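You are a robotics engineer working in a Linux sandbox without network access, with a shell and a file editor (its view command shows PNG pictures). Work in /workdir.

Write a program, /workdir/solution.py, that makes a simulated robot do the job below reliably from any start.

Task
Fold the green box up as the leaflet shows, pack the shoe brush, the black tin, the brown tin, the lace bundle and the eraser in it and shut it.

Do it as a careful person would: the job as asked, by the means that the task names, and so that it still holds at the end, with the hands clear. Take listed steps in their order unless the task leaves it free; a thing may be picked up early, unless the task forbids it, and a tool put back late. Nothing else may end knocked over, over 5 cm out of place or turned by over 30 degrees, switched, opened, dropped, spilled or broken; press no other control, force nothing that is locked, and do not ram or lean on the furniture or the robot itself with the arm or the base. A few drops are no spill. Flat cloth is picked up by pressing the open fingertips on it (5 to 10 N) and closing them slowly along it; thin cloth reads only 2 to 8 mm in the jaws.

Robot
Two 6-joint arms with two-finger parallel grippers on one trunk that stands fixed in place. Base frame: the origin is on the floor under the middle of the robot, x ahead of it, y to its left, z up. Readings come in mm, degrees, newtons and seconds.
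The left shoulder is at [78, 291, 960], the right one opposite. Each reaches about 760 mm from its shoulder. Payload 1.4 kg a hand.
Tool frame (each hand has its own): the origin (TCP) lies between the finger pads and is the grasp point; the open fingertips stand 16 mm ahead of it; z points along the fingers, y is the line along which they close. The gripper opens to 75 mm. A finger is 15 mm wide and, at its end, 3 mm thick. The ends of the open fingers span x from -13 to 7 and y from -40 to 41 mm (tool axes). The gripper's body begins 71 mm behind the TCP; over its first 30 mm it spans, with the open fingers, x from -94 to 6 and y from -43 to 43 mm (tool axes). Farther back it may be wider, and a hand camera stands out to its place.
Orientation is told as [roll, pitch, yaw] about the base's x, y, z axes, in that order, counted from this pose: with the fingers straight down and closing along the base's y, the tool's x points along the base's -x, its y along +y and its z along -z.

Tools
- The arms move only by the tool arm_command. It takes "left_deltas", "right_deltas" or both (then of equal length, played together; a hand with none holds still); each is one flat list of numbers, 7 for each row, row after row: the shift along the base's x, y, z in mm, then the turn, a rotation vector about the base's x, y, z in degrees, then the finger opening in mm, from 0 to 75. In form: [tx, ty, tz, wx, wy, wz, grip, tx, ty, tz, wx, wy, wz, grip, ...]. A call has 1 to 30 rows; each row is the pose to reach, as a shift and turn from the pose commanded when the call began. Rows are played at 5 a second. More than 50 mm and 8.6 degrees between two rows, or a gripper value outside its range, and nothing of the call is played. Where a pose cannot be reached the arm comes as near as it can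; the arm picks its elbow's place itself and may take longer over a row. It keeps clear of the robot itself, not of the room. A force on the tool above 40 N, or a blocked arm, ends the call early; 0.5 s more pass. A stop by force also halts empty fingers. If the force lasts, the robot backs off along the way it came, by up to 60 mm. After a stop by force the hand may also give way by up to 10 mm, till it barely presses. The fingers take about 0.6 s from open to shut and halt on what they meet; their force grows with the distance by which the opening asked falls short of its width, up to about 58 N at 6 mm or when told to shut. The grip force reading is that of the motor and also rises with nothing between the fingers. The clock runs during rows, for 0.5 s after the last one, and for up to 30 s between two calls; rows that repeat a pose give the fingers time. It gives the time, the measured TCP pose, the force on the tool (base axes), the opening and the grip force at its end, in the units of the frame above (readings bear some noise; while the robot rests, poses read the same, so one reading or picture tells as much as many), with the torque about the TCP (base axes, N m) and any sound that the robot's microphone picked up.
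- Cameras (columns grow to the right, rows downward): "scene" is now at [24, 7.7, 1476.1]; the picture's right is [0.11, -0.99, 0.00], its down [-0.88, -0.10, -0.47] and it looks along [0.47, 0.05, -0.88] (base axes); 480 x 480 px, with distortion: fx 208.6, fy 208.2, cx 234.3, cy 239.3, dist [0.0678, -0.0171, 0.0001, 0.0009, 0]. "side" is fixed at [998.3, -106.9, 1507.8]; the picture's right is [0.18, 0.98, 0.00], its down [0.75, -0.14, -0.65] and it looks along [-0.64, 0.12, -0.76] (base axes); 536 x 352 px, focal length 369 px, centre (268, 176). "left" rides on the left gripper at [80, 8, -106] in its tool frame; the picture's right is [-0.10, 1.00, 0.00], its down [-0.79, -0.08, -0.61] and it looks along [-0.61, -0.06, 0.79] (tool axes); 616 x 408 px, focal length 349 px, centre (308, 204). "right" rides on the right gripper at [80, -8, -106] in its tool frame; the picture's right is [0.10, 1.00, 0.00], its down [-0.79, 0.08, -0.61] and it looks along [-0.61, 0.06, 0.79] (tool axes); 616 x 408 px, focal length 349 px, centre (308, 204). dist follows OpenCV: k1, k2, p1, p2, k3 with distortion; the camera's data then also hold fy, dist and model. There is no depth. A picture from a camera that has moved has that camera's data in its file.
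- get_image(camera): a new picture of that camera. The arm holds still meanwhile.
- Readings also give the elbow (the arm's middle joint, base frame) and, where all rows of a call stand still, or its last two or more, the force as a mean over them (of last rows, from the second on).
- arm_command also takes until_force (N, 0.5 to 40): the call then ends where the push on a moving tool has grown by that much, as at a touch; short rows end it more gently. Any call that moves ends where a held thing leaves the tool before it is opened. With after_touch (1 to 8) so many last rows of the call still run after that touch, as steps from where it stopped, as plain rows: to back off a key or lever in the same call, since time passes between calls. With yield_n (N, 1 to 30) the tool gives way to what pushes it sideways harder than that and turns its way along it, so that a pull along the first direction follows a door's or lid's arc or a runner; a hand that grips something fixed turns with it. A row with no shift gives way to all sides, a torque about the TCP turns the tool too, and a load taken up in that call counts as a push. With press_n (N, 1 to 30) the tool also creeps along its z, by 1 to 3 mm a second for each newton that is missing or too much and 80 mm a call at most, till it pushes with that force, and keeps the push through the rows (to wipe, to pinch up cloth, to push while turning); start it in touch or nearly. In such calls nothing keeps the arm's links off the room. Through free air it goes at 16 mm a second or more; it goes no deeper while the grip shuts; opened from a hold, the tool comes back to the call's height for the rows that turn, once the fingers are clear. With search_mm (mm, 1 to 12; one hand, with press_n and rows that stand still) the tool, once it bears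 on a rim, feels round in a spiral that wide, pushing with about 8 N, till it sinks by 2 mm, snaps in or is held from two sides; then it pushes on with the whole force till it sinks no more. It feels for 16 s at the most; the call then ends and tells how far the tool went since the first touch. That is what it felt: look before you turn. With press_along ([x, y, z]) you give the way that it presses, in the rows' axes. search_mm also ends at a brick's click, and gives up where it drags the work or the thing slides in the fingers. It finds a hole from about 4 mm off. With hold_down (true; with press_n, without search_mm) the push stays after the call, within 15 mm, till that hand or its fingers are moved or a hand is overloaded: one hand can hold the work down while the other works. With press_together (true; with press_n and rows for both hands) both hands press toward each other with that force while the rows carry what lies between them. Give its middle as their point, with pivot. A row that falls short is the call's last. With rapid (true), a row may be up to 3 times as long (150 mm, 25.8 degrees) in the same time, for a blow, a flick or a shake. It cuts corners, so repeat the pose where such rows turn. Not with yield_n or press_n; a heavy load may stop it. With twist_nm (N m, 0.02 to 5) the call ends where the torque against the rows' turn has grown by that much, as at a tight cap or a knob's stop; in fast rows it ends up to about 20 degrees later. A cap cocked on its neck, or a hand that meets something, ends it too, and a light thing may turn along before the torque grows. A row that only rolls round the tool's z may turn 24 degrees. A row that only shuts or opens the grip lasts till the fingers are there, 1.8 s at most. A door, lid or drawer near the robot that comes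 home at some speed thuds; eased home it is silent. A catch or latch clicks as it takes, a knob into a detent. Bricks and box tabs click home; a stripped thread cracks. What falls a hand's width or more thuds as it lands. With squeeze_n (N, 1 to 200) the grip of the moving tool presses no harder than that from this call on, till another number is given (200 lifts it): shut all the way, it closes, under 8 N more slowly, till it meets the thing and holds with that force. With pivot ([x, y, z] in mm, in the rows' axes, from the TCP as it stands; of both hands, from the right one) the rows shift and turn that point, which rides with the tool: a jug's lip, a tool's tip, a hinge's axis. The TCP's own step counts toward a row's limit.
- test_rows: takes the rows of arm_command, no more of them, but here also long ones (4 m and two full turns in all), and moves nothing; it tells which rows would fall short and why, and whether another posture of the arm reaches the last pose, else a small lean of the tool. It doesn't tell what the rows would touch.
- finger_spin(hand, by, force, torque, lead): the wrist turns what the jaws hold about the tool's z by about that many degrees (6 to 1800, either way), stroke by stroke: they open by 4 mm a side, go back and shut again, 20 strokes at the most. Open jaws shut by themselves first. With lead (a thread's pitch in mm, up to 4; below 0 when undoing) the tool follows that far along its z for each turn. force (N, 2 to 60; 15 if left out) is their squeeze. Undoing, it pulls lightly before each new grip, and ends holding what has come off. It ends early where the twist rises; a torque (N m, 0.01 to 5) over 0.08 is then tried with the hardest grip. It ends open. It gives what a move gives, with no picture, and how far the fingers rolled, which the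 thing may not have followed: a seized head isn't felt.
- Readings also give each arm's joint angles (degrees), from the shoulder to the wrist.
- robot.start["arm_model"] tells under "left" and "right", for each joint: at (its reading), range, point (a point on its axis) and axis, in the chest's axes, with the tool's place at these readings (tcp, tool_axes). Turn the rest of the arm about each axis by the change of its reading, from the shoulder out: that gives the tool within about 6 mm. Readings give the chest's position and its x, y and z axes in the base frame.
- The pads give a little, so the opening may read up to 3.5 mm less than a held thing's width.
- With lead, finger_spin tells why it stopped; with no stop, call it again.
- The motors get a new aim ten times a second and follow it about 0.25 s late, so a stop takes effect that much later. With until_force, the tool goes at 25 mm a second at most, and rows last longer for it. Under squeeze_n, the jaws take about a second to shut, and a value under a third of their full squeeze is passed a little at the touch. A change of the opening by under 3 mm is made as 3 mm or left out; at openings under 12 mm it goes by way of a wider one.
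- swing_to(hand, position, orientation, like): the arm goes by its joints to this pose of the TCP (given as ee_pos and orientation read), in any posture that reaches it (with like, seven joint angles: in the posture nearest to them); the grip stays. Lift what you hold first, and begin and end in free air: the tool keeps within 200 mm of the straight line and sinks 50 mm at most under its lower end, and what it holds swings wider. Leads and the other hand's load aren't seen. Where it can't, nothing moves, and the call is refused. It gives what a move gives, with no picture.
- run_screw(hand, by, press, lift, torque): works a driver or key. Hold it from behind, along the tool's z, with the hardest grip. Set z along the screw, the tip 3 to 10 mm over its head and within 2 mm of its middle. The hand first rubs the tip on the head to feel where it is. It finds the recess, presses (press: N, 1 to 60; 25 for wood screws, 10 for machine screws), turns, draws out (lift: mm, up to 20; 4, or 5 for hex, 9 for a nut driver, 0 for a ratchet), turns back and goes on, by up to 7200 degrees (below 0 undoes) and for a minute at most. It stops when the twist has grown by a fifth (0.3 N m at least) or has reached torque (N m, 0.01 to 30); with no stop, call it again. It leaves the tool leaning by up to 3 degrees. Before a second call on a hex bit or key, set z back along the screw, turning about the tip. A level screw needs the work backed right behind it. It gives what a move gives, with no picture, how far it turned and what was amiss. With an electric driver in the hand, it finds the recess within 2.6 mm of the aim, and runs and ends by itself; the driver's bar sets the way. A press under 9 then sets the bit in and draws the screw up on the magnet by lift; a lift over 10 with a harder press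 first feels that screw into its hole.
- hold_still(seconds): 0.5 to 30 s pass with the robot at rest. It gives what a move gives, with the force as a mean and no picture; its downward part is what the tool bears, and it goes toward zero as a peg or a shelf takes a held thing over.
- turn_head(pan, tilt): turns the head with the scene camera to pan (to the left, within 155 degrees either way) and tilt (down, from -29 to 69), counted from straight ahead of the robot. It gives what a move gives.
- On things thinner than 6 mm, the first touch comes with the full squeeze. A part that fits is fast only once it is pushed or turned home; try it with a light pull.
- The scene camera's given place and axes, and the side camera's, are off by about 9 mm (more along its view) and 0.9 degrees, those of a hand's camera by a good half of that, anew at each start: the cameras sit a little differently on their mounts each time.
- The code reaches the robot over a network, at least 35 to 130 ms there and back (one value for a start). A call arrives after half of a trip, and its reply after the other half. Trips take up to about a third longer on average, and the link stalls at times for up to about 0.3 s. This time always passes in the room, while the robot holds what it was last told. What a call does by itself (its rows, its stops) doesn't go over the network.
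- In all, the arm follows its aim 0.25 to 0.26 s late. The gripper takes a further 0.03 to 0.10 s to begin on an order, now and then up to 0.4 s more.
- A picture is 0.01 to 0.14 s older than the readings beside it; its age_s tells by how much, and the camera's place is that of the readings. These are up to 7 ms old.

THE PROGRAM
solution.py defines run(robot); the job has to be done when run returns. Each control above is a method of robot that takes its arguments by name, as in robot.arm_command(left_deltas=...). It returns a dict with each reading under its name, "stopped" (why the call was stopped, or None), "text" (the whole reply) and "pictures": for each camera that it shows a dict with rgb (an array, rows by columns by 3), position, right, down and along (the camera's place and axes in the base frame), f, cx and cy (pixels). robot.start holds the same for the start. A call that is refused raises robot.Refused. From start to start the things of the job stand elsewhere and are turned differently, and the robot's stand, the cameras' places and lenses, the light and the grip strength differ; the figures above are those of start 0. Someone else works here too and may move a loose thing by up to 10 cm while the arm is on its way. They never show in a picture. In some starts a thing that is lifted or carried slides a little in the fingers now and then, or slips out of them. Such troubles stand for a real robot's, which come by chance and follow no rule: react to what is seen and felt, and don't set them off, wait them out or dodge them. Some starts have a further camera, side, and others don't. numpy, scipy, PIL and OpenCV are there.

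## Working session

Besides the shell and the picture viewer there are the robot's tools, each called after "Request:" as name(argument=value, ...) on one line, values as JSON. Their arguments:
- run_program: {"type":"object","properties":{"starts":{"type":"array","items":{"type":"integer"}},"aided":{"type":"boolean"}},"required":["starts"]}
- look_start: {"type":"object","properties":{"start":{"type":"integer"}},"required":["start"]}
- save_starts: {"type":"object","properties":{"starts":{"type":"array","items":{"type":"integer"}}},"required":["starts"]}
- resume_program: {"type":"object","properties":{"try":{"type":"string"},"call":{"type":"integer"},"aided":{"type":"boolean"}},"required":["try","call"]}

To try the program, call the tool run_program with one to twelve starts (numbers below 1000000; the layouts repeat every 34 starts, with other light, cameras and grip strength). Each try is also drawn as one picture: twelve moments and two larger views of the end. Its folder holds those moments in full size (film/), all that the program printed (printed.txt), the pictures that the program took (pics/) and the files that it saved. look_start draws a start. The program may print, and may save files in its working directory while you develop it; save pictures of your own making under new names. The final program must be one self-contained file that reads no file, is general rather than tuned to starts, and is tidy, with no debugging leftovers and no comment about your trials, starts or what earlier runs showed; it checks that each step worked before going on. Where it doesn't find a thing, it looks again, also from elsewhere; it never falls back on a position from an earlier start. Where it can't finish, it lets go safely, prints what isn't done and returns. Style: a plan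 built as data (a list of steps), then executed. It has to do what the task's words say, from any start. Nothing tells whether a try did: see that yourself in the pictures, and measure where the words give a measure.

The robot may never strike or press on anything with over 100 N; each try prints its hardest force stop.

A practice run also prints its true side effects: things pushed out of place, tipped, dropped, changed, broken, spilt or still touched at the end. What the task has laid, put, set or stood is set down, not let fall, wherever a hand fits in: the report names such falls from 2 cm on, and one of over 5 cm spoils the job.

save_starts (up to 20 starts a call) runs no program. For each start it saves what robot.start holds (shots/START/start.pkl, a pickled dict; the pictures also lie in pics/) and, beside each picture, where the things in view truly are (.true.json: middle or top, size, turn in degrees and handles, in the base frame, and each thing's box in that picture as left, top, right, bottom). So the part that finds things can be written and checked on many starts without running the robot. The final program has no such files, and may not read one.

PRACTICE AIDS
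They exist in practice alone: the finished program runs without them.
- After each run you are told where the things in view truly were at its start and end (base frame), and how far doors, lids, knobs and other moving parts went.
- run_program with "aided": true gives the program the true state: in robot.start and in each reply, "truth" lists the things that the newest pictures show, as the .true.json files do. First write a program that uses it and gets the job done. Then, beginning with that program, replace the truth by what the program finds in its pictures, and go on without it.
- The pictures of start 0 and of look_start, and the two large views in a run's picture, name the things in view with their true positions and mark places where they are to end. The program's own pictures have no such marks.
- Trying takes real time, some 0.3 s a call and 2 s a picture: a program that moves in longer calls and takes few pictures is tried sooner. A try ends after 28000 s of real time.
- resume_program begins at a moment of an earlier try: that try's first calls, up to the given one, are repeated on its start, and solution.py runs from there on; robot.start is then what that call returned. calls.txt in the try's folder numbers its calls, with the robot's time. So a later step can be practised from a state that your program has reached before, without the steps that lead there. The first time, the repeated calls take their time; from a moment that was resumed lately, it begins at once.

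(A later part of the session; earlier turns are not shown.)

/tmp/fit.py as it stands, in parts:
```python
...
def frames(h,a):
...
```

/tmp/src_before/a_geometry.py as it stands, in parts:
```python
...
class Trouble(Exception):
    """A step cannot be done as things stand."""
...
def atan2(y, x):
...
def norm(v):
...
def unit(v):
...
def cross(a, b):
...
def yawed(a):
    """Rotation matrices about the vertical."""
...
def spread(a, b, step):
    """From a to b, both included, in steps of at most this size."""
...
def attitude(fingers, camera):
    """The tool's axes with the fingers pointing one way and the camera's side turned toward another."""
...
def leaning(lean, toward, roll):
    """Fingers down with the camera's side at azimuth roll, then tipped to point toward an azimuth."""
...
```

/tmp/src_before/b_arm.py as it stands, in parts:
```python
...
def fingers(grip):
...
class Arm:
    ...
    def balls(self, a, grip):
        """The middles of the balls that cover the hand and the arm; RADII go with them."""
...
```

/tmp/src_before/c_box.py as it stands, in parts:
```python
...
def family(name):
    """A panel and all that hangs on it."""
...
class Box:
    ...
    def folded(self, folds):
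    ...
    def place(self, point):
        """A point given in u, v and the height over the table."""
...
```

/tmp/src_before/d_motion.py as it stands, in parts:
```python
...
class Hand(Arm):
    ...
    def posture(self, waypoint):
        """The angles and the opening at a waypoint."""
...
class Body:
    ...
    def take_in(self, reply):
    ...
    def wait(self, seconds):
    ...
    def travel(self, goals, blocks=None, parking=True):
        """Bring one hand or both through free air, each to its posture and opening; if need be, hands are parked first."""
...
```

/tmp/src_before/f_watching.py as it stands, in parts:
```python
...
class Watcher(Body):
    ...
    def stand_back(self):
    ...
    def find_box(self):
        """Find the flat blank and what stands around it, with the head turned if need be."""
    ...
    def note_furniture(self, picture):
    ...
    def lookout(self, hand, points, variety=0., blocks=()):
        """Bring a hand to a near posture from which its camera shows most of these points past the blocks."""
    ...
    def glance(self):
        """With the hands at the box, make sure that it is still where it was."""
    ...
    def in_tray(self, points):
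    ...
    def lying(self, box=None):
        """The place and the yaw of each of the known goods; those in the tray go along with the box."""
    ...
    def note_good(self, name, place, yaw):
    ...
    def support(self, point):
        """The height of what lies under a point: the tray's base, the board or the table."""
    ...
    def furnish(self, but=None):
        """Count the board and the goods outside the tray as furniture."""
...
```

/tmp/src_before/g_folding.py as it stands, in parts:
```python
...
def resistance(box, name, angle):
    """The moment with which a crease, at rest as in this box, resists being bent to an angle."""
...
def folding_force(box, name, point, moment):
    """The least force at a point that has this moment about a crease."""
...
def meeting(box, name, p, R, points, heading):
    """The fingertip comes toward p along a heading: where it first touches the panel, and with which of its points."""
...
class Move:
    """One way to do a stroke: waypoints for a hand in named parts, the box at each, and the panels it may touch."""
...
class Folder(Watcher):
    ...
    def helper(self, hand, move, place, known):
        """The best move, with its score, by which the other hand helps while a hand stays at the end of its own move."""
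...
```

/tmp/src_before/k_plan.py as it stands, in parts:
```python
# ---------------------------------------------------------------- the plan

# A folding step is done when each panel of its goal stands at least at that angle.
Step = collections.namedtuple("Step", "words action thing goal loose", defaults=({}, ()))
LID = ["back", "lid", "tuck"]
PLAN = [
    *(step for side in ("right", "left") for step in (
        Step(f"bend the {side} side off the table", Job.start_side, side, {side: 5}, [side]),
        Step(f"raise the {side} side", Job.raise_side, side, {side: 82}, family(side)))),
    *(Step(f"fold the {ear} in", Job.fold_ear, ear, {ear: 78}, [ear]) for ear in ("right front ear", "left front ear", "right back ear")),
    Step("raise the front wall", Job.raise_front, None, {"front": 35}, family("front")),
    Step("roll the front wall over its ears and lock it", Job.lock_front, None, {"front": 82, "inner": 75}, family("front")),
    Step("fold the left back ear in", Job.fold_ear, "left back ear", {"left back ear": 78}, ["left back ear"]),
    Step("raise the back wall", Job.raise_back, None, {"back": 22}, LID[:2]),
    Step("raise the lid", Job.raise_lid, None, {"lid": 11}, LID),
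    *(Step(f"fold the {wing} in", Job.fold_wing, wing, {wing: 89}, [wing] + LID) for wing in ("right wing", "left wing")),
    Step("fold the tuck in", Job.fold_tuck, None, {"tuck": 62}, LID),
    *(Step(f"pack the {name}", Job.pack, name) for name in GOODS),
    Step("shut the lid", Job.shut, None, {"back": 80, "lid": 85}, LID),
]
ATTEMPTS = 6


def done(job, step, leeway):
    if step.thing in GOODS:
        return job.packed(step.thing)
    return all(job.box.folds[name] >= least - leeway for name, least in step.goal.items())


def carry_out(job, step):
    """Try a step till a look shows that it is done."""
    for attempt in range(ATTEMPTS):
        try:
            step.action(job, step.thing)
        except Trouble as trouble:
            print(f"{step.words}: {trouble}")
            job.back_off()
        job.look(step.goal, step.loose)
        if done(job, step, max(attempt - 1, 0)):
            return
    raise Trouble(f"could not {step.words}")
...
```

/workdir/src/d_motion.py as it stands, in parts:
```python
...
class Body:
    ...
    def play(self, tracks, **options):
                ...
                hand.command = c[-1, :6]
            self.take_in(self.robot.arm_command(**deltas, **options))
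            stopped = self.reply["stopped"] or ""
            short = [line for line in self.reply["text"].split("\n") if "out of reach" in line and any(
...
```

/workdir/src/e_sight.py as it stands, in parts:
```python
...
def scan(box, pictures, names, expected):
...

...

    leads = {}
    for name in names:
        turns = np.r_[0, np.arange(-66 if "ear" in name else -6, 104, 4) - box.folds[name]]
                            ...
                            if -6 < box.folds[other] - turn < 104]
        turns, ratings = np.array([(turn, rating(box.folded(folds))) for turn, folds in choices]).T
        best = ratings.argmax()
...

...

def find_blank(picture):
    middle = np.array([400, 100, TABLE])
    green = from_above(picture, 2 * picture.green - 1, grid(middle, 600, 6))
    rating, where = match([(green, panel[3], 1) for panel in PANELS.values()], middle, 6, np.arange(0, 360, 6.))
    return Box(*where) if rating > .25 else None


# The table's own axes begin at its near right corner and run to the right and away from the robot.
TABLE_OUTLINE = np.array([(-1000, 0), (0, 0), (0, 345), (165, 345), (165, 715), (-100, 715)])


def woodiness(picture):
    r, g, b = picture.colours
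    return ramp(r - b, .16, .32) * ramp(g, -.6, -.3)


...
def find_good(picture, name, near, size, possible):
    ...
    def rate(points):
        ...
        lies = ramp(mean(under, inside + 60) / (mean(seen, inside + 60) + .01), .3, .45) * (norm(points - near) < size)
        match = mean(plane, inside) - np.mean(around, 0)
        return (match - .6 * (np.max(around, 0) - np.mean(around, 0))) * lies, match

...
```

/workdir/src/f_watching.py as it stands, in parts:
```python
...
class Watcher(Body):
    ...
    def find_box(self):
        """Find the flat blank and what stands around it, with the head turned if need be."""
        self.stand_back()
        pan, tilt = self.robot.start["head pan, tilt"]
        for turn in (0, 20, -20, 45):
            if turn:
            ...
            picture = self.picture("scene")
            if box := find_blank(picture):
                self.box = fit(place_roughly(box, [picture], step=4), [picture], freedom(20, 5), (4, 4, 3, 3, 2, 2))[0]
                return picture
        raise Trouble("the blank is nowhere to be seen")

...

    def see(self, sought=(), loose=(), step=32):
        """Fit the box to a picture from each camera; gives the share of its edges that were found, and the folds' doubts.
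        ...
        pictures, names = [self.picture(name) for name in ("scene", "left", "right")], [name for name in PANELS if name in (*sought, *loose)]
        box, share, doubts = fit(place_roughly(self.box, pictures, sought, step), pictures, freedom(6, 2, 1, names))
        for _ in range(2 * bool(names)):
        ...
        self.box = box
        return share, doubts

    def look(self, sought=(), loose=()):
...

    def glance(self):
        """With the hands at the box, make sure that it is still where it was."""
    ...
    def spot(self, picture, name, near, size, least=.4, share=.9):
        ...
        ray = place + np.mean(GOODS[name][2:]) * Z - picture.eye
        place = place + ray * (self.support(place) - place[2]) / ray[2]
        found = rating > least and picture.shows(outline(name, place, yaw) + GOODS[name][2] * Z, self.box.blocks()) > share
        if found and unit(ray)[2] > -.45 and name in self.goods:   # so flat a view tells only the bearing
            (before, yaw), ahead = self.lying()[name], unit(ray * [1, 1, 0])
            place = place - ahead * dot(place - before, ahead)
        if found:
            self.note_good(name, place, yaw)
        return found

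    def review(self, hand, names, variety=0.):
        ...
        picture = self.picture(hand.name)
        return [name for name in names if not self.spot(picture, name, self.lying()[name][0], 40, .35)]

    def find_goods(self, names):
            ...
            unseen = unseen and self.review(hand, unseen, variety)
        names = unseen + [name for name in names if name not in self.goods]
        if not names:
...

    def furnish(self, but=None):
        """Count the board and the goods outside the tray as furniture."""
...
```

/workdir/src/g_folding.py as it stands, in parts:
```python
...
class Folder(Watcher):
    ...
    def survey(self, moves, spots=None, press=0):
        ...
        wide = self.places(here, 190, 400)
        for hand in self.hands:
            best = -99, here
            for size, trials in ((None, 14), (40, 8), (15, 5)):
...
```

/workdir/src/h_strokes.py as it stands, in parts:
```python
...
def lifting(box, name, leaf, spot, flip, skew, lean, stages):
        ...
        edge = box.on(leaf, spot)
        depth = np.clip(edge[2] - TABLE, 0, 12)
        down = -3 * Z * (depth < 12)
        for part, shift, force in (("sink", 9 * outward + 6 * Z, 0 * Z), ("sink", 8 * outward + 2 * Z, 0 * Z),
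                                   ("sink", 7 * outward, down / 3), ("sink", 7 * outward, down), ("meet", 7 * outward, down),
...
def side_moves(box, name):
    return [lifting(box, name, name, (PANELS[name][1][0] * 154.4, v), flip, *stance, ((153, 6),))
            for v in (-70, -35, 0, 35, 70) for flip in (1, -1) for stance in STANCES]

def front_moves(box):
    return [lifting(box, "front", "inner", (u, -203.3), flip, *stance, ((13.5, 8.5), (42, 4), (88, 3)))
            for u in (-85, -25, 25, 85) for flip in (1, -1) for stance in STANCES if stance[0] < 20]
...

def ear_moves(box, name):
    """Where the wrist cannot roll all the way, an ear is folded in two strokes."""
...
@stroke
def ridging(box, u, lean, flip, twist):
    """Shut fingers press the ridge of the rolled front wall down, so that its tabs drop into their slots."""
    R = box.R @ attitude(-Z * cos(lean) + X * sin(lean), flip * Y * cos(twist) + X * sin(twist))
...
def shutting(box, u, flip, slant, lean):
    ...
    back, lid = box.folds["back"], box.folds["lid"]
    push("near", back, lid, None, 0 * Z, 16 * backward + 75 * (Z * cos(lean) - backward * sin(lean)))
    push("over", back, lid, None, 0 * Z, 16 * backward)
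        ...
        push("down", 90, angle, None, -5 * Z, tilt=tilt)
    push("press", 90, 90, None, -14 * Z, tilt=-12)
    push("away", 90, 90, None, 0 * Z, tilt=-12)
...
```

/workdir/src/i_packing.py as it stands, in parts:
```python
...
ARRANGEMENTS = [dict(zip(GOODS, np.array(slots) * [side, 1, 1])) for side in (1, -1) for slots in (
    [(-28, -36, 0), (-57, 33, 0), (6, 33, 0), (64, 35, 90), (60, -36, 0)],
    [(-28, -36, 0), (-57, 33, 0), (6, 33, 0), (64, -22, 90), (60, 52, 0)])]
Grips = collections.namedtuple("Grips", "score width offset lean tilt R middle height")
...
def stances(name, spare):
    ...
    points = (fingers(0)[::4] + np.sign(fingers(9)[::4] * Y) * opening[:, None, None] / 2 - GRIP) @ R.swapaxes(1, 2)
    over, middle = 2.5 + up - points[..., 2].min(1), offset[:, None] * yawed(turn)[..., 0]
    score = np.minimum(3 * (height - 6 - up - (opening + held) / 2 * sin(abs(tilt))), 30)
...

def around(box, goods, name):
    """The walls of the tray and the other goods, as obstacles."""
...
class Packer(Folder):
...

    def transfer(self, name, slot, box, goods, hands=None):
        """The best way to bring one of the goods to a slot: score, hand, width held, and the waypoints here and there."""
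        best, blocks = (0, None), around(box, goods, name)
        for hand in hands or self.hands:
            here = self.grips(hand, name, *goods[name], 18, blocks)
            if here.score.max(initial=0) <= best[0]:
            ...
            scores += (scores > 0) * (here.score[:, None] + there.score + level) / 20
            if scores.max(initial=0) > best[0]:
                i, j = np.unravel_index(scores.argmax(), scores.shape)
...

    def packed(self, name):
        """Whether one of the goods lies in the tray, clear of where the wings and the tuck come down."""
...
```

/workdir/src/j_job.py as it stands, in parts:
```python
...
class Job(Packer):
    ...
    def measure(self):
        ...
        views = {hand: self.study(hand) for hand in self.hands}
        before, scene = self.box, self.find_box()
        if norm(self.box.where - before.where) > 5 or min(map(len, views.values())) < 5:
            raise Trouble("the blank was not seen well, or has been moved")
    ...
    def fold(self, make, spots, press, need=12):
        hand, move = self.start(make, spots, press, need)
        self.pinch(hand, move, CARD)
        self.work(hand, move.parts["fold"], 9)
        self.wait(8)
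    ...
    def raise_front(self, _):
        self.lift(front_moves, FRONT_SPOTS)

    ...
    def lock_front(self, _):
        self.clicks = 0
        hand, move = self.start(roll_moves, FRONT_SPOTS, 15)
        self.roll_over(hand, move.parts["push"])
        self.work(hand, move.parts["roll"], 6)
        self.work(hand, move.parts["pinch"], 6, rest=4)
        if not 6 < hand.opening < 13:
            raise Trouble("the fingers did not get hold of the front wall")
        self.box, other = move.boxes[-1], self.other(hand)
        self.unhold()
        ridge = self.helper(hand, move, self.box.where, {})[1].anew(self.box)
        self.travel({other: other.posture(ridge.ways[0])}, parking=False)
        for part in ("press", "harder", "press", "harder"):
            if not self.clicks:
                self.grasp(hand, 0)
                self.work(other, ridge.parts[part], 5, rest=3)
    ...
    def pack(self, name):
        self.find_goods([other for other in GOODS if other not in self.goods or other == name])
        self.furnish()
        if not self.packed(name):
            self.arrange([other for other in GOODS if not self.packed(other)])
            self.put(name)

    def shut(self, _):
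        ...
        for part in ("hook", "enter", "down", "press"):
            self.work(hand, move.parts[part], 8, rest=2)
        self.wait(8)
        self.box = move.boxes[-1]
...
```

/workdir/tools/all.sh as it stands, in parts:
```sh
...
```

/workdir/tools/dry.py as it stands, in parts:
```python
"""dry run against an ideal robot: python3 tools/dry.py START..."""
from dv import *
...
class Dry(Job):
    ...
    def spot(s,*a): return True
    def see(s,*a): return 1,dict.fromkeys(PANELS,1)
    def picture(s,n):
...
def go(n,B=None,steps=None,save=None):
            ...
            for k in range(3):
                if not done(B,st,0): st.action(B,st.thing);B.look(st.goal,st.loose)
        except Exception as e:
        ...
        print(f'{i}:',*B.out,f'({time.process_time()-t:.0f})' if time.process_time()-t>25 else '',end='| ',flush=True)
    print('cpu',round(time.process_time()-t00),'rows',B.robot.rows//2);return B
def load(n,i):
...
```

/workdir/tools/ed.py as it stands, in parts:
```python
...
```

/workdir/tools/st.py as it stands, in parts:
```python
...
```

View /tmp/a.png

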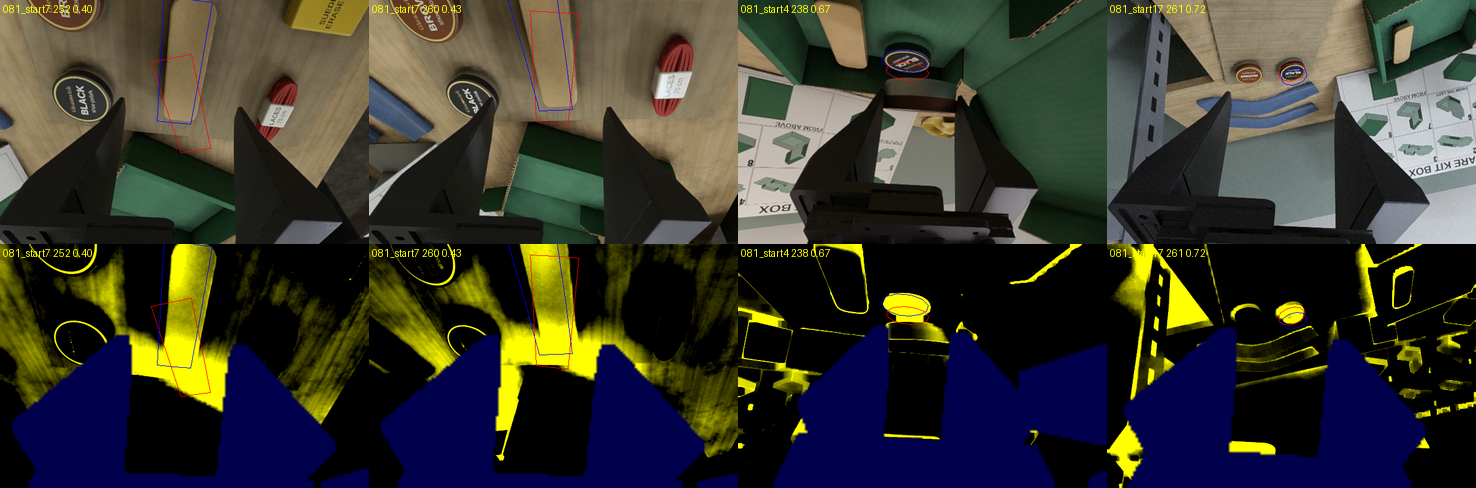

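```bash
cd /workdir; cat > /tmp/e.py <<'E'
from ed import *
# ---- seeing
cut('e','def find_blank(picture):','# The table\'s own axes','''def find_blank(picture):
    """The two places, about half a turn apart, where the flat blank covers the green best."""
    middle = np.array([400, 100, TABLE])
    green = from_above(picture, 2 * picture.green - 1, grid(middle, 600, 6))
    shapes = [(green, panel[3], 1) for panel in PANELS.values()]
    rating, where = match(shapes, middle, 6, np.arange(0, 360, 6.))
    other = match(shapes, middle, 6, where[2] + np.arange(120, 241, 6.))[1]
    return [settle(Box(*place), picture) for place in (where, other) if rating > .25]


def settle(box, picture):
    return fit(place_roughly(box, [picture], step=4), [copy.copy(picture)], freedom(20, 5), (4, 4, 3, 3, 2, 2))[0]


''')
rep('e','        match = mean(plane, inside) - np.mean(around, 0)\n        return (match - .6 * (np.max(around, 0) - np.mean(around, 0))) * lies, match','        contrast = mean(plane, inside) - np.mean(around, 0)\n        return (contrast - .6 * (np.max(around, 0) - np.mean(around, 0))) * lies, contrast')
rep('e','matches','contrasts',6)
cut('e','    leads = {}\n','        turns, ratings = np.array([(turn, rating','''    def turned(name, turn):
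        creases = ("top", "inner") if name == "inner" else (name,)   # these two lie so close that they bend as one
        return dict.fromkeys(creases, (sum(box.folds[crease] for crease in creases) + turn) / len(creases))

    leads = {}
    for name in names:
        choices = [(turn, folds) for turn in range(-200, 201, 4) for folds in [turned(name, turn)]
                   if not turn or (-66 if "ear" in name else -6) < folds[name] < 104]
        for other in [other for other in names if other in family(name)[1:] and PANELS[other][1] @ PANELS[name][1] > 0][:1]:
            choices += [(turn, {**folds, **turned(other, -turn)}) for turn, folds in choices if -6 < turned(other, -turn)[other] < 104]
''')
# ---- watching
cut('f','            if box := find_blank(picture):','        raise Trouble("the blank is nowhere','''            if boxes := find_blank(picture):
                self.box, pictures = boxes[0], []
                self.note_furniture(picture)
                for hand in self.hands:
                    self.lookout(hand, np.concatenate([box.rim()[::4] for box in boxes]))
                    pictures.append(self.picture(hand.name))
                self.box = max(boxes, key=lambda box: sum(locate(copy.copy(picture), box) for picture in pictures))
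                return picture
''')
cut('f','    def see(self','        box, share, doubts = fit(place_roughly','''    def see(self, sought=(), loose=(), step=32, earlier=()):
        """Fit the box to a new picture from each camera; gives the share of its edges found, the folds' doubts and the pictures.

        Panels that are sought may stand at any angle, loose ones most likely near the one expected.
        """
        pictures = [*map(self.picture, ("left", "right", "scene")), *earlier]
        names = [name for name in PANELS if name in (*sought, *loose)]
''')
cut('f','        return share, doubts\n','    def glance','''        return share, doubts, pictures

    def look(self, sought=(), loose=()):
        """Find out where the box is and how these panels stand; what is unclear or surprising is looked at from elsewhere too."""
        expected, more, earlier = self.box.folds, [], []
        for variety in (0, .3, .6):
            points = np.concatenate([self.box.rim()[::5]] + [self.box.on(name, PANELS[name][3]) for name in (*sought, *sought, *loose)])
            for hand in self.hands:
                self.lookout(hand, points, variety)
            self.box = self.box.folded(expected)
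            share, doubts, pictures = self.see([*sought, *more], loose, 64 if variety else 32, earlier)
            unclear = [name for name in sought if doubts[name] > 4]
            surprised = any(abs(self.box.folds[name] - expected[name]) > 25 for name in PANELS)
            if share > .4 and not unclear and (variety or not surprised):
                return
            earlier, more = pictures[:2] * int(share > .4), list(PANELS)[1:] * int(variety and share < .4)
        self.box = self.box.folded({name: expected[name] for name in unclear if doubts[name] > 8})

''')
cut('f','        place = place + ray * (self.support','        return found','''        place = place + ray * (self.support(place) - place[2]) / ray[2]
        found = rating > least and picture.shows(outline(name, place, yaw) + GOODS[name][2] * Z, self.box.blocks()) > share
        if found:   # on wood, a thing's flank and shadow make it seem nearer
            self.note_good(name, place + 5 * unit(ray * [1, 1, 0]) * (not self.in_tray(place)), yaw)
''')
rep('f','self.lying()[name][0], 40, .35)]','self.lying()[name][0], 40, .3)]')
cut('f','        names = unseen + [name','    def furnish','''        hidden = [name for name in unseen if self.goods[name][0]]   # these stay in the tray unless they are plainly elsewhere
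        names = unseen + [name for name in names if name not in self.goods]
        if not names:
            return
        self.goods = {name: where for name, where in self.goods.items() if name not in names or name in hidden}
        (corner, axes), scene = self.table, self.picture("scene")
        hints = [find_good(scene, name, corner + axes @ [-400, 250, 5], 520, self.bare)[1] for name in names]
        places = [self.board[0]] if self.board else []
        places += [np.median(hints, 0), self.box.origin] + [corner + axes @ [along, 200, 5] for along in (-170, -400, -700)]
        for count, (variety, middle, hand) in enumerate(itertools.product((0, .5), places, (self.right, self.left))):
            self.lookout(hand, grid(middle + 15 * Z, 110, 55).reshape(-1, 3), variety, self.box.blocks())
            picture = self.picture(hand.name)
            names = [name for name in names if not self.spot(picture, name, middle, 190, .5 if name in hidden else .4)]
            if set(names) <= set(hidden if count > 4 else ()):
                return
        raise Trouble(f"the {names[0]} is nowhere to be seen")

''')
# ---- strokes
rep('h','''        depth = np.clip(edge[2] - TABLE, 0, 12)
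        down = -3 * Z * (depth < 12)
''','''        low = edge[2] - TABLE < (12 if stage else 22)
        depth, down = max(edge[2] - TABLE, 0) if low else 12, -3 * Z * low
''')
rep('h','((153, 6),))','[(153, 6)])')
rep('h','def front_moves(box):','def front_moves(box, squeeze):')
rep('h','((13.5, 8.5), (42, 4), (88, 3))','[(13.5, squeeze), (42, 4), (88, 3)]')
cut('h','def ear_moves','@stroke\ndef ridging','''@stroke
def sweeping(box, name, lean, toward, roll, top):
    """Shut fingers push an upright ear round."""
    side, out = PANELS[name][:2]
    R, spot = box.R @ leaning(lean, toward, roll), np.array([PANELS[side][1][0] * 128, out[1] * 128, -CARD / 2])
    move, start, rest = Move([name], 8 + lean / 12), box.folds[name], settled(top)

    def push(part, angle, load=0., off=0, back=0):
        now = box.folded({name: angle})
        normal = now.frames[name][0][:, 2]
        p, tip = meeting(now, name, now.on(name, spot), R, fingers(0), normal)
        force = folding_force(now, name, p, load * resistance(box, name, angle))
        move.add(part, now, p - off * normal - back * R[:, 2], R, 0, force, tip)

    push("near", start, 0, 14, 50)
    push("fold", start, 0, 14)
    for angle in spread(start, top, 8):
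        push("fold", angle, 1)
    for angle in spread(top, rest, 12)[1:]:
        push("ease", angle, .8 * (angle - rest) / (top - rest))
    push("open", rest, 0, 6)
    push("away", rest, 0, 6, 50)
    return move


def ear_moves(box, name):
    """Where the wrist cannot roll all the way, an ear is pushed instead of pinched, or folded in two strokes."""
    side, out = PANELS[name][:2]
    s, e = PANELS[side][1][0], out[1]
    return [pinching(box, name, (s * 143, e * 132), atan2(e * sin(slant), -s * cos(slant)), flip, top, {side: 87})
            for slant in (0, -15, 15) for flip in (1, -1) for top in (146, 120, 95) if top > box.folds[name] / .595 + 20 or top == 146
            ] + [sweeping(box, name, lean, toward, roll, 146) for lean in (0, 22)
                 for toward in range(0, 360, 60 if lean else 360) for roll in range(0, 360, 60)]


@stroke
def rolling(box, u, flip, slant, helpers):
    """The back and then the tip of one finger roll the front wall's flap over the ears; both fingers pinch it home.

    A flap that is curled already gives no hold to raise the wall by: the hand tilts, and its other finger does that.
    """
    inward, along = box.R @ Y, box.R @ X
    upright = attitude(-Z * cos(slant) + along * sin(slant), flip * along)
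    side, spot = np.sign(dot(upright[:, 1], inward)), np.array([u, -190, -CARD / 2])
    move = Move(family("front") + ["base", "left front ear", "right front ear"], abs(slant) / 10)
    wall, curl, move.helpers = box.folds["front"], box.folds["top"] + box.folds["inner"], helpers
    shapes, curled = np.array([(wall, curl), (90, curl + 18), (90, 60), (90, 90), (90, 120), (90, 150), (90, 178)]), curl > 66
    if curled:
        shapes[1:3] = (max(wall + 8, 62), 162 - max(wall, 54)), (90, 80)
    shapes[1:, 1] = np.maximum(shapes[1:, 1], min(curl + 10, 178))

    def push(part, stage, load=1, off=0, up=0):
        front, bend = (np.interp(stage, range(len(shapes)), column) for column in shapes.T)
        top = min(bend * np.interp(stage, [1, 2], [.5, .75]), 90)
        now, R = box.folded(dict(front=front, top=top, inner=bend - top)), rot(along * curled * np.interp(stage, [2, 4], [30, 0])) @ upright
        normal, spot_now = now.frames["inner"][0][:, 2], now.on("inner", spot)
        grip = 58 if stage < 4 else dot(spot_now - box.origin, inward) + np.interp(stage, [4, 4.5], [99, 93])
        force = load * normal * np.interp(stage, [0, 1, 1.3, 2, 6], [0, 2.7, 5, 7, 7.5])
        force[:2] *= np.interp(stage, [4, 4.5], [1, 0])
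        if curled and stage < 4:
            grip = side * dot(spot_now - now.on("front", (u, -141, -CARD / 2)), R[:, 1]) + np.interp(stage, [0, 1, 2.5, 4], [22, 2, 2, 6])
            force = .7 * force + load * inward * np.interp(stage, [1, 2, 4], [0, 4, 0])
        p, tip = meeting(now, "inner", spot_now, R, (RIM + grip / 2 * Y) * [1, side, 1], normal)
        move.add(part, now, p - off * (normal if curled else inward) + up * Z, R, grip, force, tip)

    now = box.folded(dict(front=90, top=90, inner=88))
    if wall > 80 and curl > 130:
        move.add("near", now, box.place((u, -85, 80)), upright, 40)
        move.add("roll", now, box.place((u, -85, 25)), upright, 40)
    else:
        push("near", 0, 0, 12, 40)
        push("push", 0, 0, 12)
        for stage in spread(0, 4, .25):
            push("push", stage)
        for stage in spread(4, 6, .25)[1:]:
            push("roll", stage)
    for part, grip, height, force in (("pinch", 0, 17, 0), ("sink", 24, 17, 2), ("open", 25, 17, 0), ("away", 25, 80, 0)):
        move.add(part, now, box.place((u, -88, height)), upright, grip, -force * Z)
    return move


def roll_moves(box):
    helpers = ridge_moves(box.folded(dict(front=90, top=90, inner=88)))
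    return [rolling(box, u, flip, slant, helpers) for u in (-65, -35, 35, 65) for flip in (1, -1) for slant in (-20, 0, 20) if -flip * u < 50]


''')
cut('h','''    push("near", back, lid, None, 0 * Z, 16 * backward''','''    push("press", 90, 90''','''    if lid > 70:   # the tuck is in already
        push("near", back, lid, None, 0 * Z, 50 * Z, -12)
        push("over", back, lid, None, 0 * Z, 8 * Z, -12)
        move.held = len(move.ways)
    else:
        push("near", back, lid, None, 0 * Z, 16 * backward + 75 * (Z * cos(lean) - backward * sin(lean)))
        push("over", back, lid, None, 0 * Z, 16 * backward)
        for t in np.linspace(0, 1, 9):
            push("over", back + (90 - back) * t, lid + 18 * t)
        for angle in spread(lid + 18, 58, 6)[1:]:
            push("over", 90, angle)
        move.held = len(move.ways)
        push("hook", 90, 64)
        for angle, tuck in ((68, 85), (71, 95), (74, 102)):
            push("hook", 90, angle, tuck)
        push("enter", 90, 77, 104, -4 * Z)
        push("enter", 90, 79, 104, -7 * Z)
        for angle, tilt in ((79, 14), (82, 5), (86, -5), (90, -12)):
            push("down", 90, angle, None, -5 * Z, tilt=tilt)
''')
# ---- packing
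rep('i','''    [(-28, -36, 0), (-57, 33, 0), (6, 33, 0), (64, 35, 90), (60, -36, 0)],
    [(-28, -36, 0), (-57, 33, 0), (6, 33, 0), (64, -22, 90), (60, 52, 0)])]''','''    [(-23, -36, 0), (-54, 33, 0), (11, 33, 0), (66, 38, 90), (64, -36, 90)],
    [(-23, -36, 0), (-54, 33, 0), (11, 33, 0), (66, -22, 90), (65, 52, 90)])]''')
rep('i','offset[:, None] * yawed(turn)[..., 0]','(offset + lean / 11 * (length == width))[:, None] * yawed(turn)[..., 0]')
rep('i','''def around(box''','''def apart(name, a, b):
    """How far one of the goods has come from one place and yaw to another."""
    return cdist(outline(name, *a), outline(name, *b)).min(1).max()


def around(box''')
rep('i','def transfer(self, name, slot, box, goods, hands=None):','def transfer(self, name, slot, box, goods):')
rep('i','''        for hand in hands or self.hands:
            here =''','''        for hand in self.hands:
            here =''')
rep('i','''            if scores.max(initial=0) > best[0]:''','''            scores *= .75 ** self.tried[name, hand.name]
            if scores.max(initial=0) > best[0]:''')
cut('i','    def packed(self',None,'''    def packed(self, name, leeway=0):
        """Whether one of the goods lies in the tray, clear of where the wings and the tuck come down."""
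        if name not in self.goods or not self.goods[name][0]:
            return False
        u, v, _ = outline(name, *self.goods[name][1:]).T
        return max(abs(u).max() - 94, -72 - v.min(), v.max() - 94) < leeway

    def fetch(self, name, slot):
        """Bring a hand over one of the goods and aim it with its own camera; if the thing seems to be gone, look from afar."""
        doubted = None
        for _ in range(4):
            known, goods = self.goods[name], self.lying()
            plan, (place, yaw) = self.transfer(name, slot, self.box, goods)[1], goods[name]
            if not plan:
                raise Trouble(f"the hands find no room to pack the {name}")
            hand, width, (p, R), (q, Q) = plan
            over, other = hand.posture(way(p + 15 * Z - 55 * R[:, 2], R, 75, tip=GRIP)), self.other(hand)
            swept = hand.balls(np.linspace(over[0], hand.posture(way(above(q, Q), Q, 75, tip=GRIP))[0], 8), 75.)
            self.travel({other: self.aside(other, swept, [self.box]), hand: over}, around(self.box, goods, None))
            picture = self.picture(hand.name)
            seen, now = self.spot(picture, name, place, 30, .25, .3), self.lying()[name]
            self.goods[name], ray = known, unit(place - picture.eye)
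            if seen and apart(name, now, goods[name]) < 18:   # a flat view, or one of a long thing's part, tells only the bearing
                shift, ahead = now[0] - place, unit(ray * [1, 1, 0])
                shift -= ahead * dot(shift, ahead) * (1 if GOODS[name][0] > 100 else ramp(ray[2], -.8, -.45))
                self.note_good(name, place + shift, yaw)
                return hand, width, (p + shift, R), (q, Q)
            if doubted and apart(name, doubted, goods[name]) < 12:
                return plan
            doubted = goods[name]
            self.find_goods([name])
        raise Trouble(f"the {name} does not lie still")

    def lower(self, hand, p, R):
        """Set a held thing down with a light push."""
        self.move({hand: [way(q, R, 0, tip=GRIP) for q in (above(p, R), p + 25 * Z)]}, 16, rest=0)
        self.move({hand: [way(p + 2 * Z, R, 0, tip=GRIP), way(p, R, 0, -3 * Z, GRIP)]}, 7, rest=2)

    def release(self, hand, p, R, width):
        self.carrying = False
        self.grasp(hand, min(width + 9, 75), squeeze_n=200)
        self.move({hand: [way(q, R, hand.grip, tip=GRIP) for q in (p + 3 * Z, above(p, R))]}, 16)

    def put(self, name):
        slot, box = self.arrangement[name], self.box
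        hand, width, (p, R), (q, Q) = self.fetch(name, slot)
        p = p + cross(R[:, 1], Z) * (0, -9, 5, -15)[self.tried[name, "missed"] % 4]
        self.tried[name, hand.name] += 1
        opening, goods = min(width + 18, 75), self.lying()
        blocks = [(middle, axes, half + GOODS[name][0] / 5) for middle, axes, half in around(box, goods, name)]
        self.move({hand: [way(p + 25 * Z, R, opening, tip=GRIP), way(p, R, opening, tip=GRIP)]}, 9, rest=2)
        self.grasp(hand, 0, squeeze_n=SQUEEZE)
        self.furnish(but=name)
        if abs(hand.opening - width + 1.5) > 6:
            self.tried[name, "missed"] += 1
            raise Trouble(f"the fingers did not get hold of the {name}")
        self.carrying = True
        try:
            self.move({hand: [way(above(p, R), R, 0, tip=GRIP)]}, 16)
            self.travel({hand: hand.posture(way(above(q, Q), Q, 0, tip=GRIP))}, blocks, parking=False)
            self.glance()
            turn = self.box.R @ box.R.T
            q, Q = self.box.origin + turn @ (q - box.origin), turn @ Q
            self.lower(hand, q, Q)
        except Trouble:
            if hand.opening > width / 2:
                self.travel({hand: hand.posture(way(above(p, R), R, 0, tip=GRIP))}, blocks, parking=False)
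                self.lower(hand, p, R)
                self.release(hand, p, R, width)
            raise
        self.goods[name] = True, np.r_[slot[:2], CARD], slot[2]
        self.release(hand, q, Q, width)
''')
# ---- job
rep('j','''        before, scene = self.box, self.find_box()
        if norm(self.box.where - before.where) > 5 or''','''        self.stand_back()
        before, scene = self.box, self.picture("scene")
        if norm(settle(before, scene).where - before.where) > 5 or''')
rep('j','''        self.pinch(hand, move, CARD)
        self.work(hand, move.parts["fold"], 9)''','''        if "meet" in move.parts:
            self.pinch(hand, move, CARD)
        self.work(hand, move.parts["fold"], 9)''')
rep('j','''        self.lift(front_moves, FRONT_SPOTS)''','''        squeeze = (8.5, 7, 9.5, 6)[self.tried["front"] % 4]
        self.tried["front"] += 1
        self.lift(lambda box: front_moves(box, squeeze), FRONT_SPOTS)''')
cut('j','        self.clicks = 0\n','        self.box, other = move.boxes[-1]','''        hand, move = self.start(roll_moves, FRONT_SPOTS, 15)
        if "push" in move.parts:
            self.roll_over(hand, move.parts["push"])
        self.work(hand, move.parts["roll"], 6)
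        self.work(hand, move.parts["pinch"], 6, rest=4)
        for _ in range(2):
            if hand.opening > 10.5 or hand.lag()[2] < -8:
                self.work(hand, move.parts["sink"], 6, rest=4)
                self.work(hand, move.parts["pinch"], 6, rest=4)
        if not 6 < hand.opening < 18:
            raise Trouble("the fingers did not get hold of the front wall")
''')
rep('j','self.work(hand, move.parts[part], 8, rest=2)\n        self.wait(8)','if part in move.parts:\n                self.work(hand, move.parts[part], 8, rest=2)\n        self.wait(8)')
rep('j','''        self.find_goods([other for other in GOODS if other not in self.goods or other == name])
        self.furnish()
        if not self.packed(name):
            self.arrange([other for other in GOODS if not self.packed(other)])
            self.put(name)
''','''        self.find_goods([other for other in GOODS if other not in self.goods or other == name])
        self.furnish()
        if not self.packed(name):
            self.arrange([other for other in GOODS if other == name or not self.packed(other, 8)])
            self.put(name)
''')
open('/workdir/src/k_plan.py','w').write('''# ---------------------------------------------------------------- the plan

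# A folding step is done when each panel of its goal stands at least at that angle. Loose panels may be moved by it too,
# and it builds on the steps for the things that it needs.
Step = collections.namedtuple("Step", "words action thing goal loose needs", defaults=({}, [], []))
FRONT_EARS, BACK_EARS = ["right front ear", "left front ear"], ["right back ear", "left back ear"]
LID, WINGS = ["back", "lid", "tuck"], ["right wing", "left wing"]
PLAN = [
    *(step for side in ("right", "left") for step in (
        Step(f"bend the {side} side off the table", Job.start_side, side, {side: 5}),
        Step(f"raise the {side} side", Job.raise_side, side, {side: 82}, family(side)))),
    *(Step(f"fold the {ear} in", Job.fold_ear, ear, {ear: 78}) for ear in FRONT_EARS + BACK_EARS[:1]),
    Step("raise the front wall", Job.raise_front, "front", {"front": 35}, ["inner"], FRONT_EARS),
    Step("roll the front wall over its ears and lock it", Job.lock_front, "tabs", {"front": 82}, ["inner"] + BACK_EARS),
    Step("fold the left back ear in", Job.fold_ear, BACK_EARS[1], {BACK_EARS[1]: 78}),
    Step("raise the back wall", Job.raise_back, "back", {"back": 22}, ["lid"] + BACK_EARS, BACK_EARS),
    Step("raise the lid", Job.raise_lid, "lid", {"lid": 11}, LID),
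    *(Step(f"fold the {wing} in", Job.fold_wing, wing, {wing: 89}, LID) for wing in WINGS),
    Step("fold the tuck in", Job.fold_tuck, "tuck", {"tuck": 62}, LID),
    *(Step(f"pack the {name}", Job.pack, name) for name in GOODS),
    Step("shut the lid", Job.shut, "box", {"back": 82, "lid": 89}, LID + WINGS, [*WINGS, "tuck", *GOODS]),
]
ATTEMPTS = 8
SLACK = 8   # by so many degrees or mm a finished step may miss its goal before it is done again


def done(job, step, leeway):
    if step.thing in GOODS:
        return job.packed(step.thing, leeway)
    if step.thing == "tabs" and not job.clicks and leeway < 2:
        return False
    return all(job.box.folds[name] >= least - leeway for name, least in step.goal.items())


def inspect(job, steps):
    """Look at what these steps were to bring about."""
    job.look([name for step in steps for name in step.goal], [name for step in steps for name in step.loose])
    with contextlib.suppress(Trouble):
        job.find_goods([step.thing for step in steps if step.thing in GOODS])


def carry_out(job, step):
    """Try a step till a look shows that it is done, after making good what it builds on."""
    needs = [earlier for earlier in PLAN if earlier.thing in step.needs]
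    for attempt in range(ATTEMPTS):
        if done(job, step, max(attempt - 2, 0)):
            return
        try:
            if needs and not (attempt and all(done(job, earlier, SLACK) for earlier in needs)):
                inspect(job, needs)
                for earlier in needs:
                    if not done(job, earlier, SLACK):
                        carry_out(job, earlier)
            step.action(job, step.thing)
        except Trouble as trouble:
            print(f"{step.words}: {trouble}")
            job.back_off()
        inspect(job, [step])
    if not done(job, step, SLACK):
        raise Trouble(f"could not {step.words}")


def run(robot):
    job, steps = Job(robot), list(PLAN)
    try:
        job.get_ready()
        while steps:
            carry_out(job, steps[0])
            steps.pop(0)
    except (Trouble, robot.Refused) as trouble:
        print(f"Stopped: {trouble}. Not done: {'; '.join(step.words for step in steps)}.")
        job.back_off()
    with contextlib.suppress(Trouble, robot.Refused):
        job.stand_back()
''')
rep('tools/dry.py','return 1,dict.fromkeys(PANELS,1)','return 1,dict.fromkeys(PANELS,1),[]')
rep('tools/dry.py','''                if not done(B,st,0): st.action(B,st.thing);B.look(st.goal,st.loose)''','''                if not done(B,st,0): st.action(B,st.thing);B.clicks=i>7;B.look(st.goal,st.loose)''')
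E
./py /tmp/e.py; ./py -c "
from dv import *
R=DOWN;print(cross(R[:,1],Z), (rot(-30*Y)@DOWN)[:,2])"
```

```text
[ 1. -0.  0.] [ 0.5  0.  -0.9]
```

```bash
cd /workdir; cat > /tmp/e.py <<'E'
from ed import *
rep('i','(0, -9, 5, -15)','(0, 9, -5, 15)')
rep('j','''        ridge = self.helper(hand, move, self.box.where, {})[1].anew(self.box)
''','''        ridge = self.helper(hand, move, self.box.where, {})[1]
        if not ridge:
            raise Trouble("the other hand finds no room to press the ridge")
        ridge = ridge.anew(self.box)
''')
rep('d','''            self.take_in(self.robot.arm_command(**deltas, **options))
''','''            self.take_in(self.robot.arm_command(**deltas, **options))
''')
E
./py /tmp/e.py; (for n in 5; do /usr/bin/time -f "%M KB" ./py tools/dry.py $n; done > /tmp/d5.txt 2>&1 &) ; cat > /tmp/a.py <<'E'
from st import *
B=state('081_start24',8);B.box=Box(312,170,71,B.box.folds)
for f in ((52,50,50),(52,35,35),(25,45,45),(70,70,70),(90,85,85),(52,30,30),(90,30,30)):
    b=B.box.folded(dict(zip(('front','top','inner'),f)))
    try: ms=roll_moves(b)
    except Trouble as e: print(f,e);continue
    B.box=b;r=B.choose(ms,b.where,FRONT_SPOTS,15);print(f,round(r[0]),r[2] and r[2].name,[round(m.fit) for m in ms[:6]])
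    if f[1] in (50,35):
        m=r[2] or ms[0]
        for p,R,g,w in m.ways[:19:2]: print('   ',((p+16*R[:,2]-b.origin)@b.R).round(),round(g),(w[:3]@b.R).round(1))
E
./py /tmp/a.py
```

```text
(52, 50, 50) 0 None [25, 52, 57, 57, 53, 0]
    [ -65. -126.  105.] 66 [0. 0. 0.]
    [ -65. -120.   54.] 66 [0. 0. 0.]
    [ -65. -108.   53.] 57 [-0.   0.3 -0.9]
    [-65. -96.  52.] 46 [-0.   0.3 -1.9]
    [-65. -80.  45.] 43 [-0.   1.6 -3.9]
    [-65. -64.  36.] 37 [ 0.   2.3 -4.6]
    [-65. -67.  38.] 41 [ 0.   1.3 -4.6]
    [-65. -70.  40.] 45 [ 0.   0.3 -4.7]
    [-65. -72.  39.] 47 [ 0.  -1.1 -4.6]
    [-65. -75.  39.] 49 [-0.  -3.6 -6.3]
(52, 35, 35) 0 None [25, 52, 57, 57, 53, 0]
    [ -65. -144.  116.] 59 [0. 0. 0.]
    [ -65. -134.   69.] 59 [0. 0. 0.]
    [ -65. -114.   63.] 56 [ 0.   0.5 -0.8]
    [-65. -97.  53.] 46 [ 0.   0.3 -1.9]
    [-65. -84.  56.] 48 [-0.   2.7 -3.8]
    [-65. -70.  56.] 49 [ 0.   4.9 -4.8]
    [-65. -71.  55.] 49 [ 0.   3.4 -4.9]
    [-65. -72.  54.] 50 [-0.  2. -5.]
    [-65. -72.  46.] 50 [-0.  -0.3 -4.9]
    [-65. -75.  39.] 49 [-0.  -3.6 -6.3]
(25, 45, 45) 0 None [24, 51, 55, 53, 51, 0]
(70, 70, 70) 16 ['rolling', -65, -1, 20] [21, 48, 52, 50, 48, 0]
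(90, 85, 85) 24 ['rolling', 65, 1, -20] [24, 51, 55, 53, 51, 0]
(52, 30, 30) 24 ['rolling', 65, 1, -20] [25, 52, 57, 57, 53, 0]
(90, 30, 30) 24 ['rolling', 65, 1, -20] [23, 50, 54, 53, 50, 0]
```

```bash
cd /workdir; cat > /tmp/e.py <<'E'
from ed import *
rep('h','''    if curled:
        shapes[1:3] = (max(wall + 8, 62), 162 - max(wall, 54)), (90, 80)
''','''    tilt = curled * np.interp(curl, [100, 140], [20, 8])
    if curled:
        shapes[1:4] = (max(wall, 68), 176 - max(wall, 68)), (90, 86), (90, 100)
''')
rep('h','rot(along * curled * np.interp(stage, [2, 4], [30, 0]))','rot(along * np.interp(stage, [2, 4], [tilt, 0]))')
rep('h','''            grip = side * dot(spot_now - now.on("front", (u, -141, -CARD / 2)), R[:, 1]) + np.interp(stage, [0, 1, 2.5, 4], [22, 2, 2, 6])
''','''            span, facing = spot_now - now.on("front", (u, -143, -CARD / 2)), now.frames["front"][0][:, 2]
            grip = max(side * dot(span, R[:, 1]), side * dot(span, facing) / dot(R[:, 1], facing) * (front > 90 - tilt))
            grip = min(grip + np.interp(stage, [0, 1, 2.5, 4], [24, 6, 2, 6]), 75)
''')
E
./py /tmp/e.py; sed -i 's/^    if f\[1\] in (50,35):/    if r[0]<8: print("  survey",B.survey(ms,FRONT_SPOTS,15))\n    if f[1] in (50,35):/' /tmp/a.py; ./py /tmp/a.py; cat /tmp/d5.txt
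```

```text
(52, 50, 50) 5 ['rolling', -65, -1, 20] [23, 51, 55, 55, 51, 0]
  survey (np.float64(20.949558976858498), array([309.1, 248.3,  44. ]))
    [ -65. -128.  110.] 67 [0. 0. 0.]
    [ -65. -123.   60.] 67 [0. 0. 0.]
    [ -65. -108.   57.] 59 [ 0.   0.2 -0.9]
    [-65. -94.  53.] 50 [ 0.   0.1 -1.9]
    [-65. -82.  46.] 50 [-0.   1.4 -3.9]
    [-65. -72.  37.] 51 [ 0.   2.3 -4.6]
    [-65. -72.  39.] 49 [ 0.   1.3 -4.6]
    [-65. -72.  42.] 49 [ 0.   0.3 -4.7]
    [-65. -73.  40.] 49 [ 0.  -1.1 -4.6]
    [-65. -75.  39.] 49 [-0.  -3.6 -6.3]
(52, 35, 35) 0 None [25, 52, 57, 57, 53, 0]
  survey (np.float64(21.066595994202157), array([338.3, 247.4,  48.6]))
    [ -65. -145.  121.] 56 [0. 0. 0.]
    [ -65. -135.   75.] 56 [0. 0. 0.]
    [ -65. -113.   67.] 58 [ 0.   0.5 -0.8]
    [-65. -94.  54.] 50 [-0.   0.1 -1.9]
    [-65. -83.  55.] 51 [-0.   2.3 -3.9]
    [-65. -73.  55.] 52 [ 0.   4.3 -4.9]
    [-65. -72.  52.] 50 [-0.   2.7 -4.9]
    [-65. -72.  49.] 50 [-0.   1.1 -4.9]
    [-65. -73.  44.] 50 [ 0.  -0.7 -4.7]
    [-65. -75.  39.] 49 [-0.  -3.6 -6.3]
(25, 45, 45) 0 None [24, 51, 55, 53, 51, 0]
  survey (np.float64(20.682229866457963), array([313.9, 241.5,  46.3]))
(70, 70, 70) 16 ['rolling', -65, -1, 20] [23, 51, 55, 55, 51, 0]
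(90, 85, 85) 24 ['rolling', 65, 1, -20] [24, 51, 55, 53, 51, 0]
(52, 30, 30) 24 ['rolling', 65, 1, -20] [25, 52, 57, 57, 53, 0]
(90, 30, 30) 24 ['rolling', 65, 1, -20] [23, 50, 54, 53, 50, 0]
bash: line 454: /usr/bin/time: No such file or directory
```

```bash
cd /workdir; sed -i "s/'rows',B.robot.rows\/\/2)/'rows',B.robot.rows\/\/2,'MB',__import__('resource').getrusage(0).ru_maxrss\/\/1024)/" tools/dry.py; time P=2 tools/all.sh 5 8
```

```text
5) 0: >-31,-25,-5 l30 | 1: l23 | 2: >24,32,21 l30 l29 | 3: r18 | 4: >-47,-52,-32 l30 r25 | 5: >48,25,16 l30 r28 (25)| 6: l12 | 7: >-1,60,1 l25 r19 (26)| 8: r20 | 9: -4 FAIL the hands find no room to work [283. 203.  48.] cpu 110 rows 1712 MB 1256
8) 0: l30 | 1: l19 | 2: >40,32,22 l30 l30 | 3: >-43,-52,19 l30 r17 | 4: l19 | 5: r19 | 6: >24,25,-40 l30 l22 | 7: r14 | 8: r13 | 9: >121,5,61 l30 r20 | 10: >-56,-79,-50 l30 l26 | 11: l20 | 12: >-51,44,-100 l30 l10 r3 r2 -0 FAIL the hands find no room to work [241. 140. -99.] cpu 93 rows 2396 MB 1415
real	1m54.153s
user	2m59.255s
sys	0m26.321s
```

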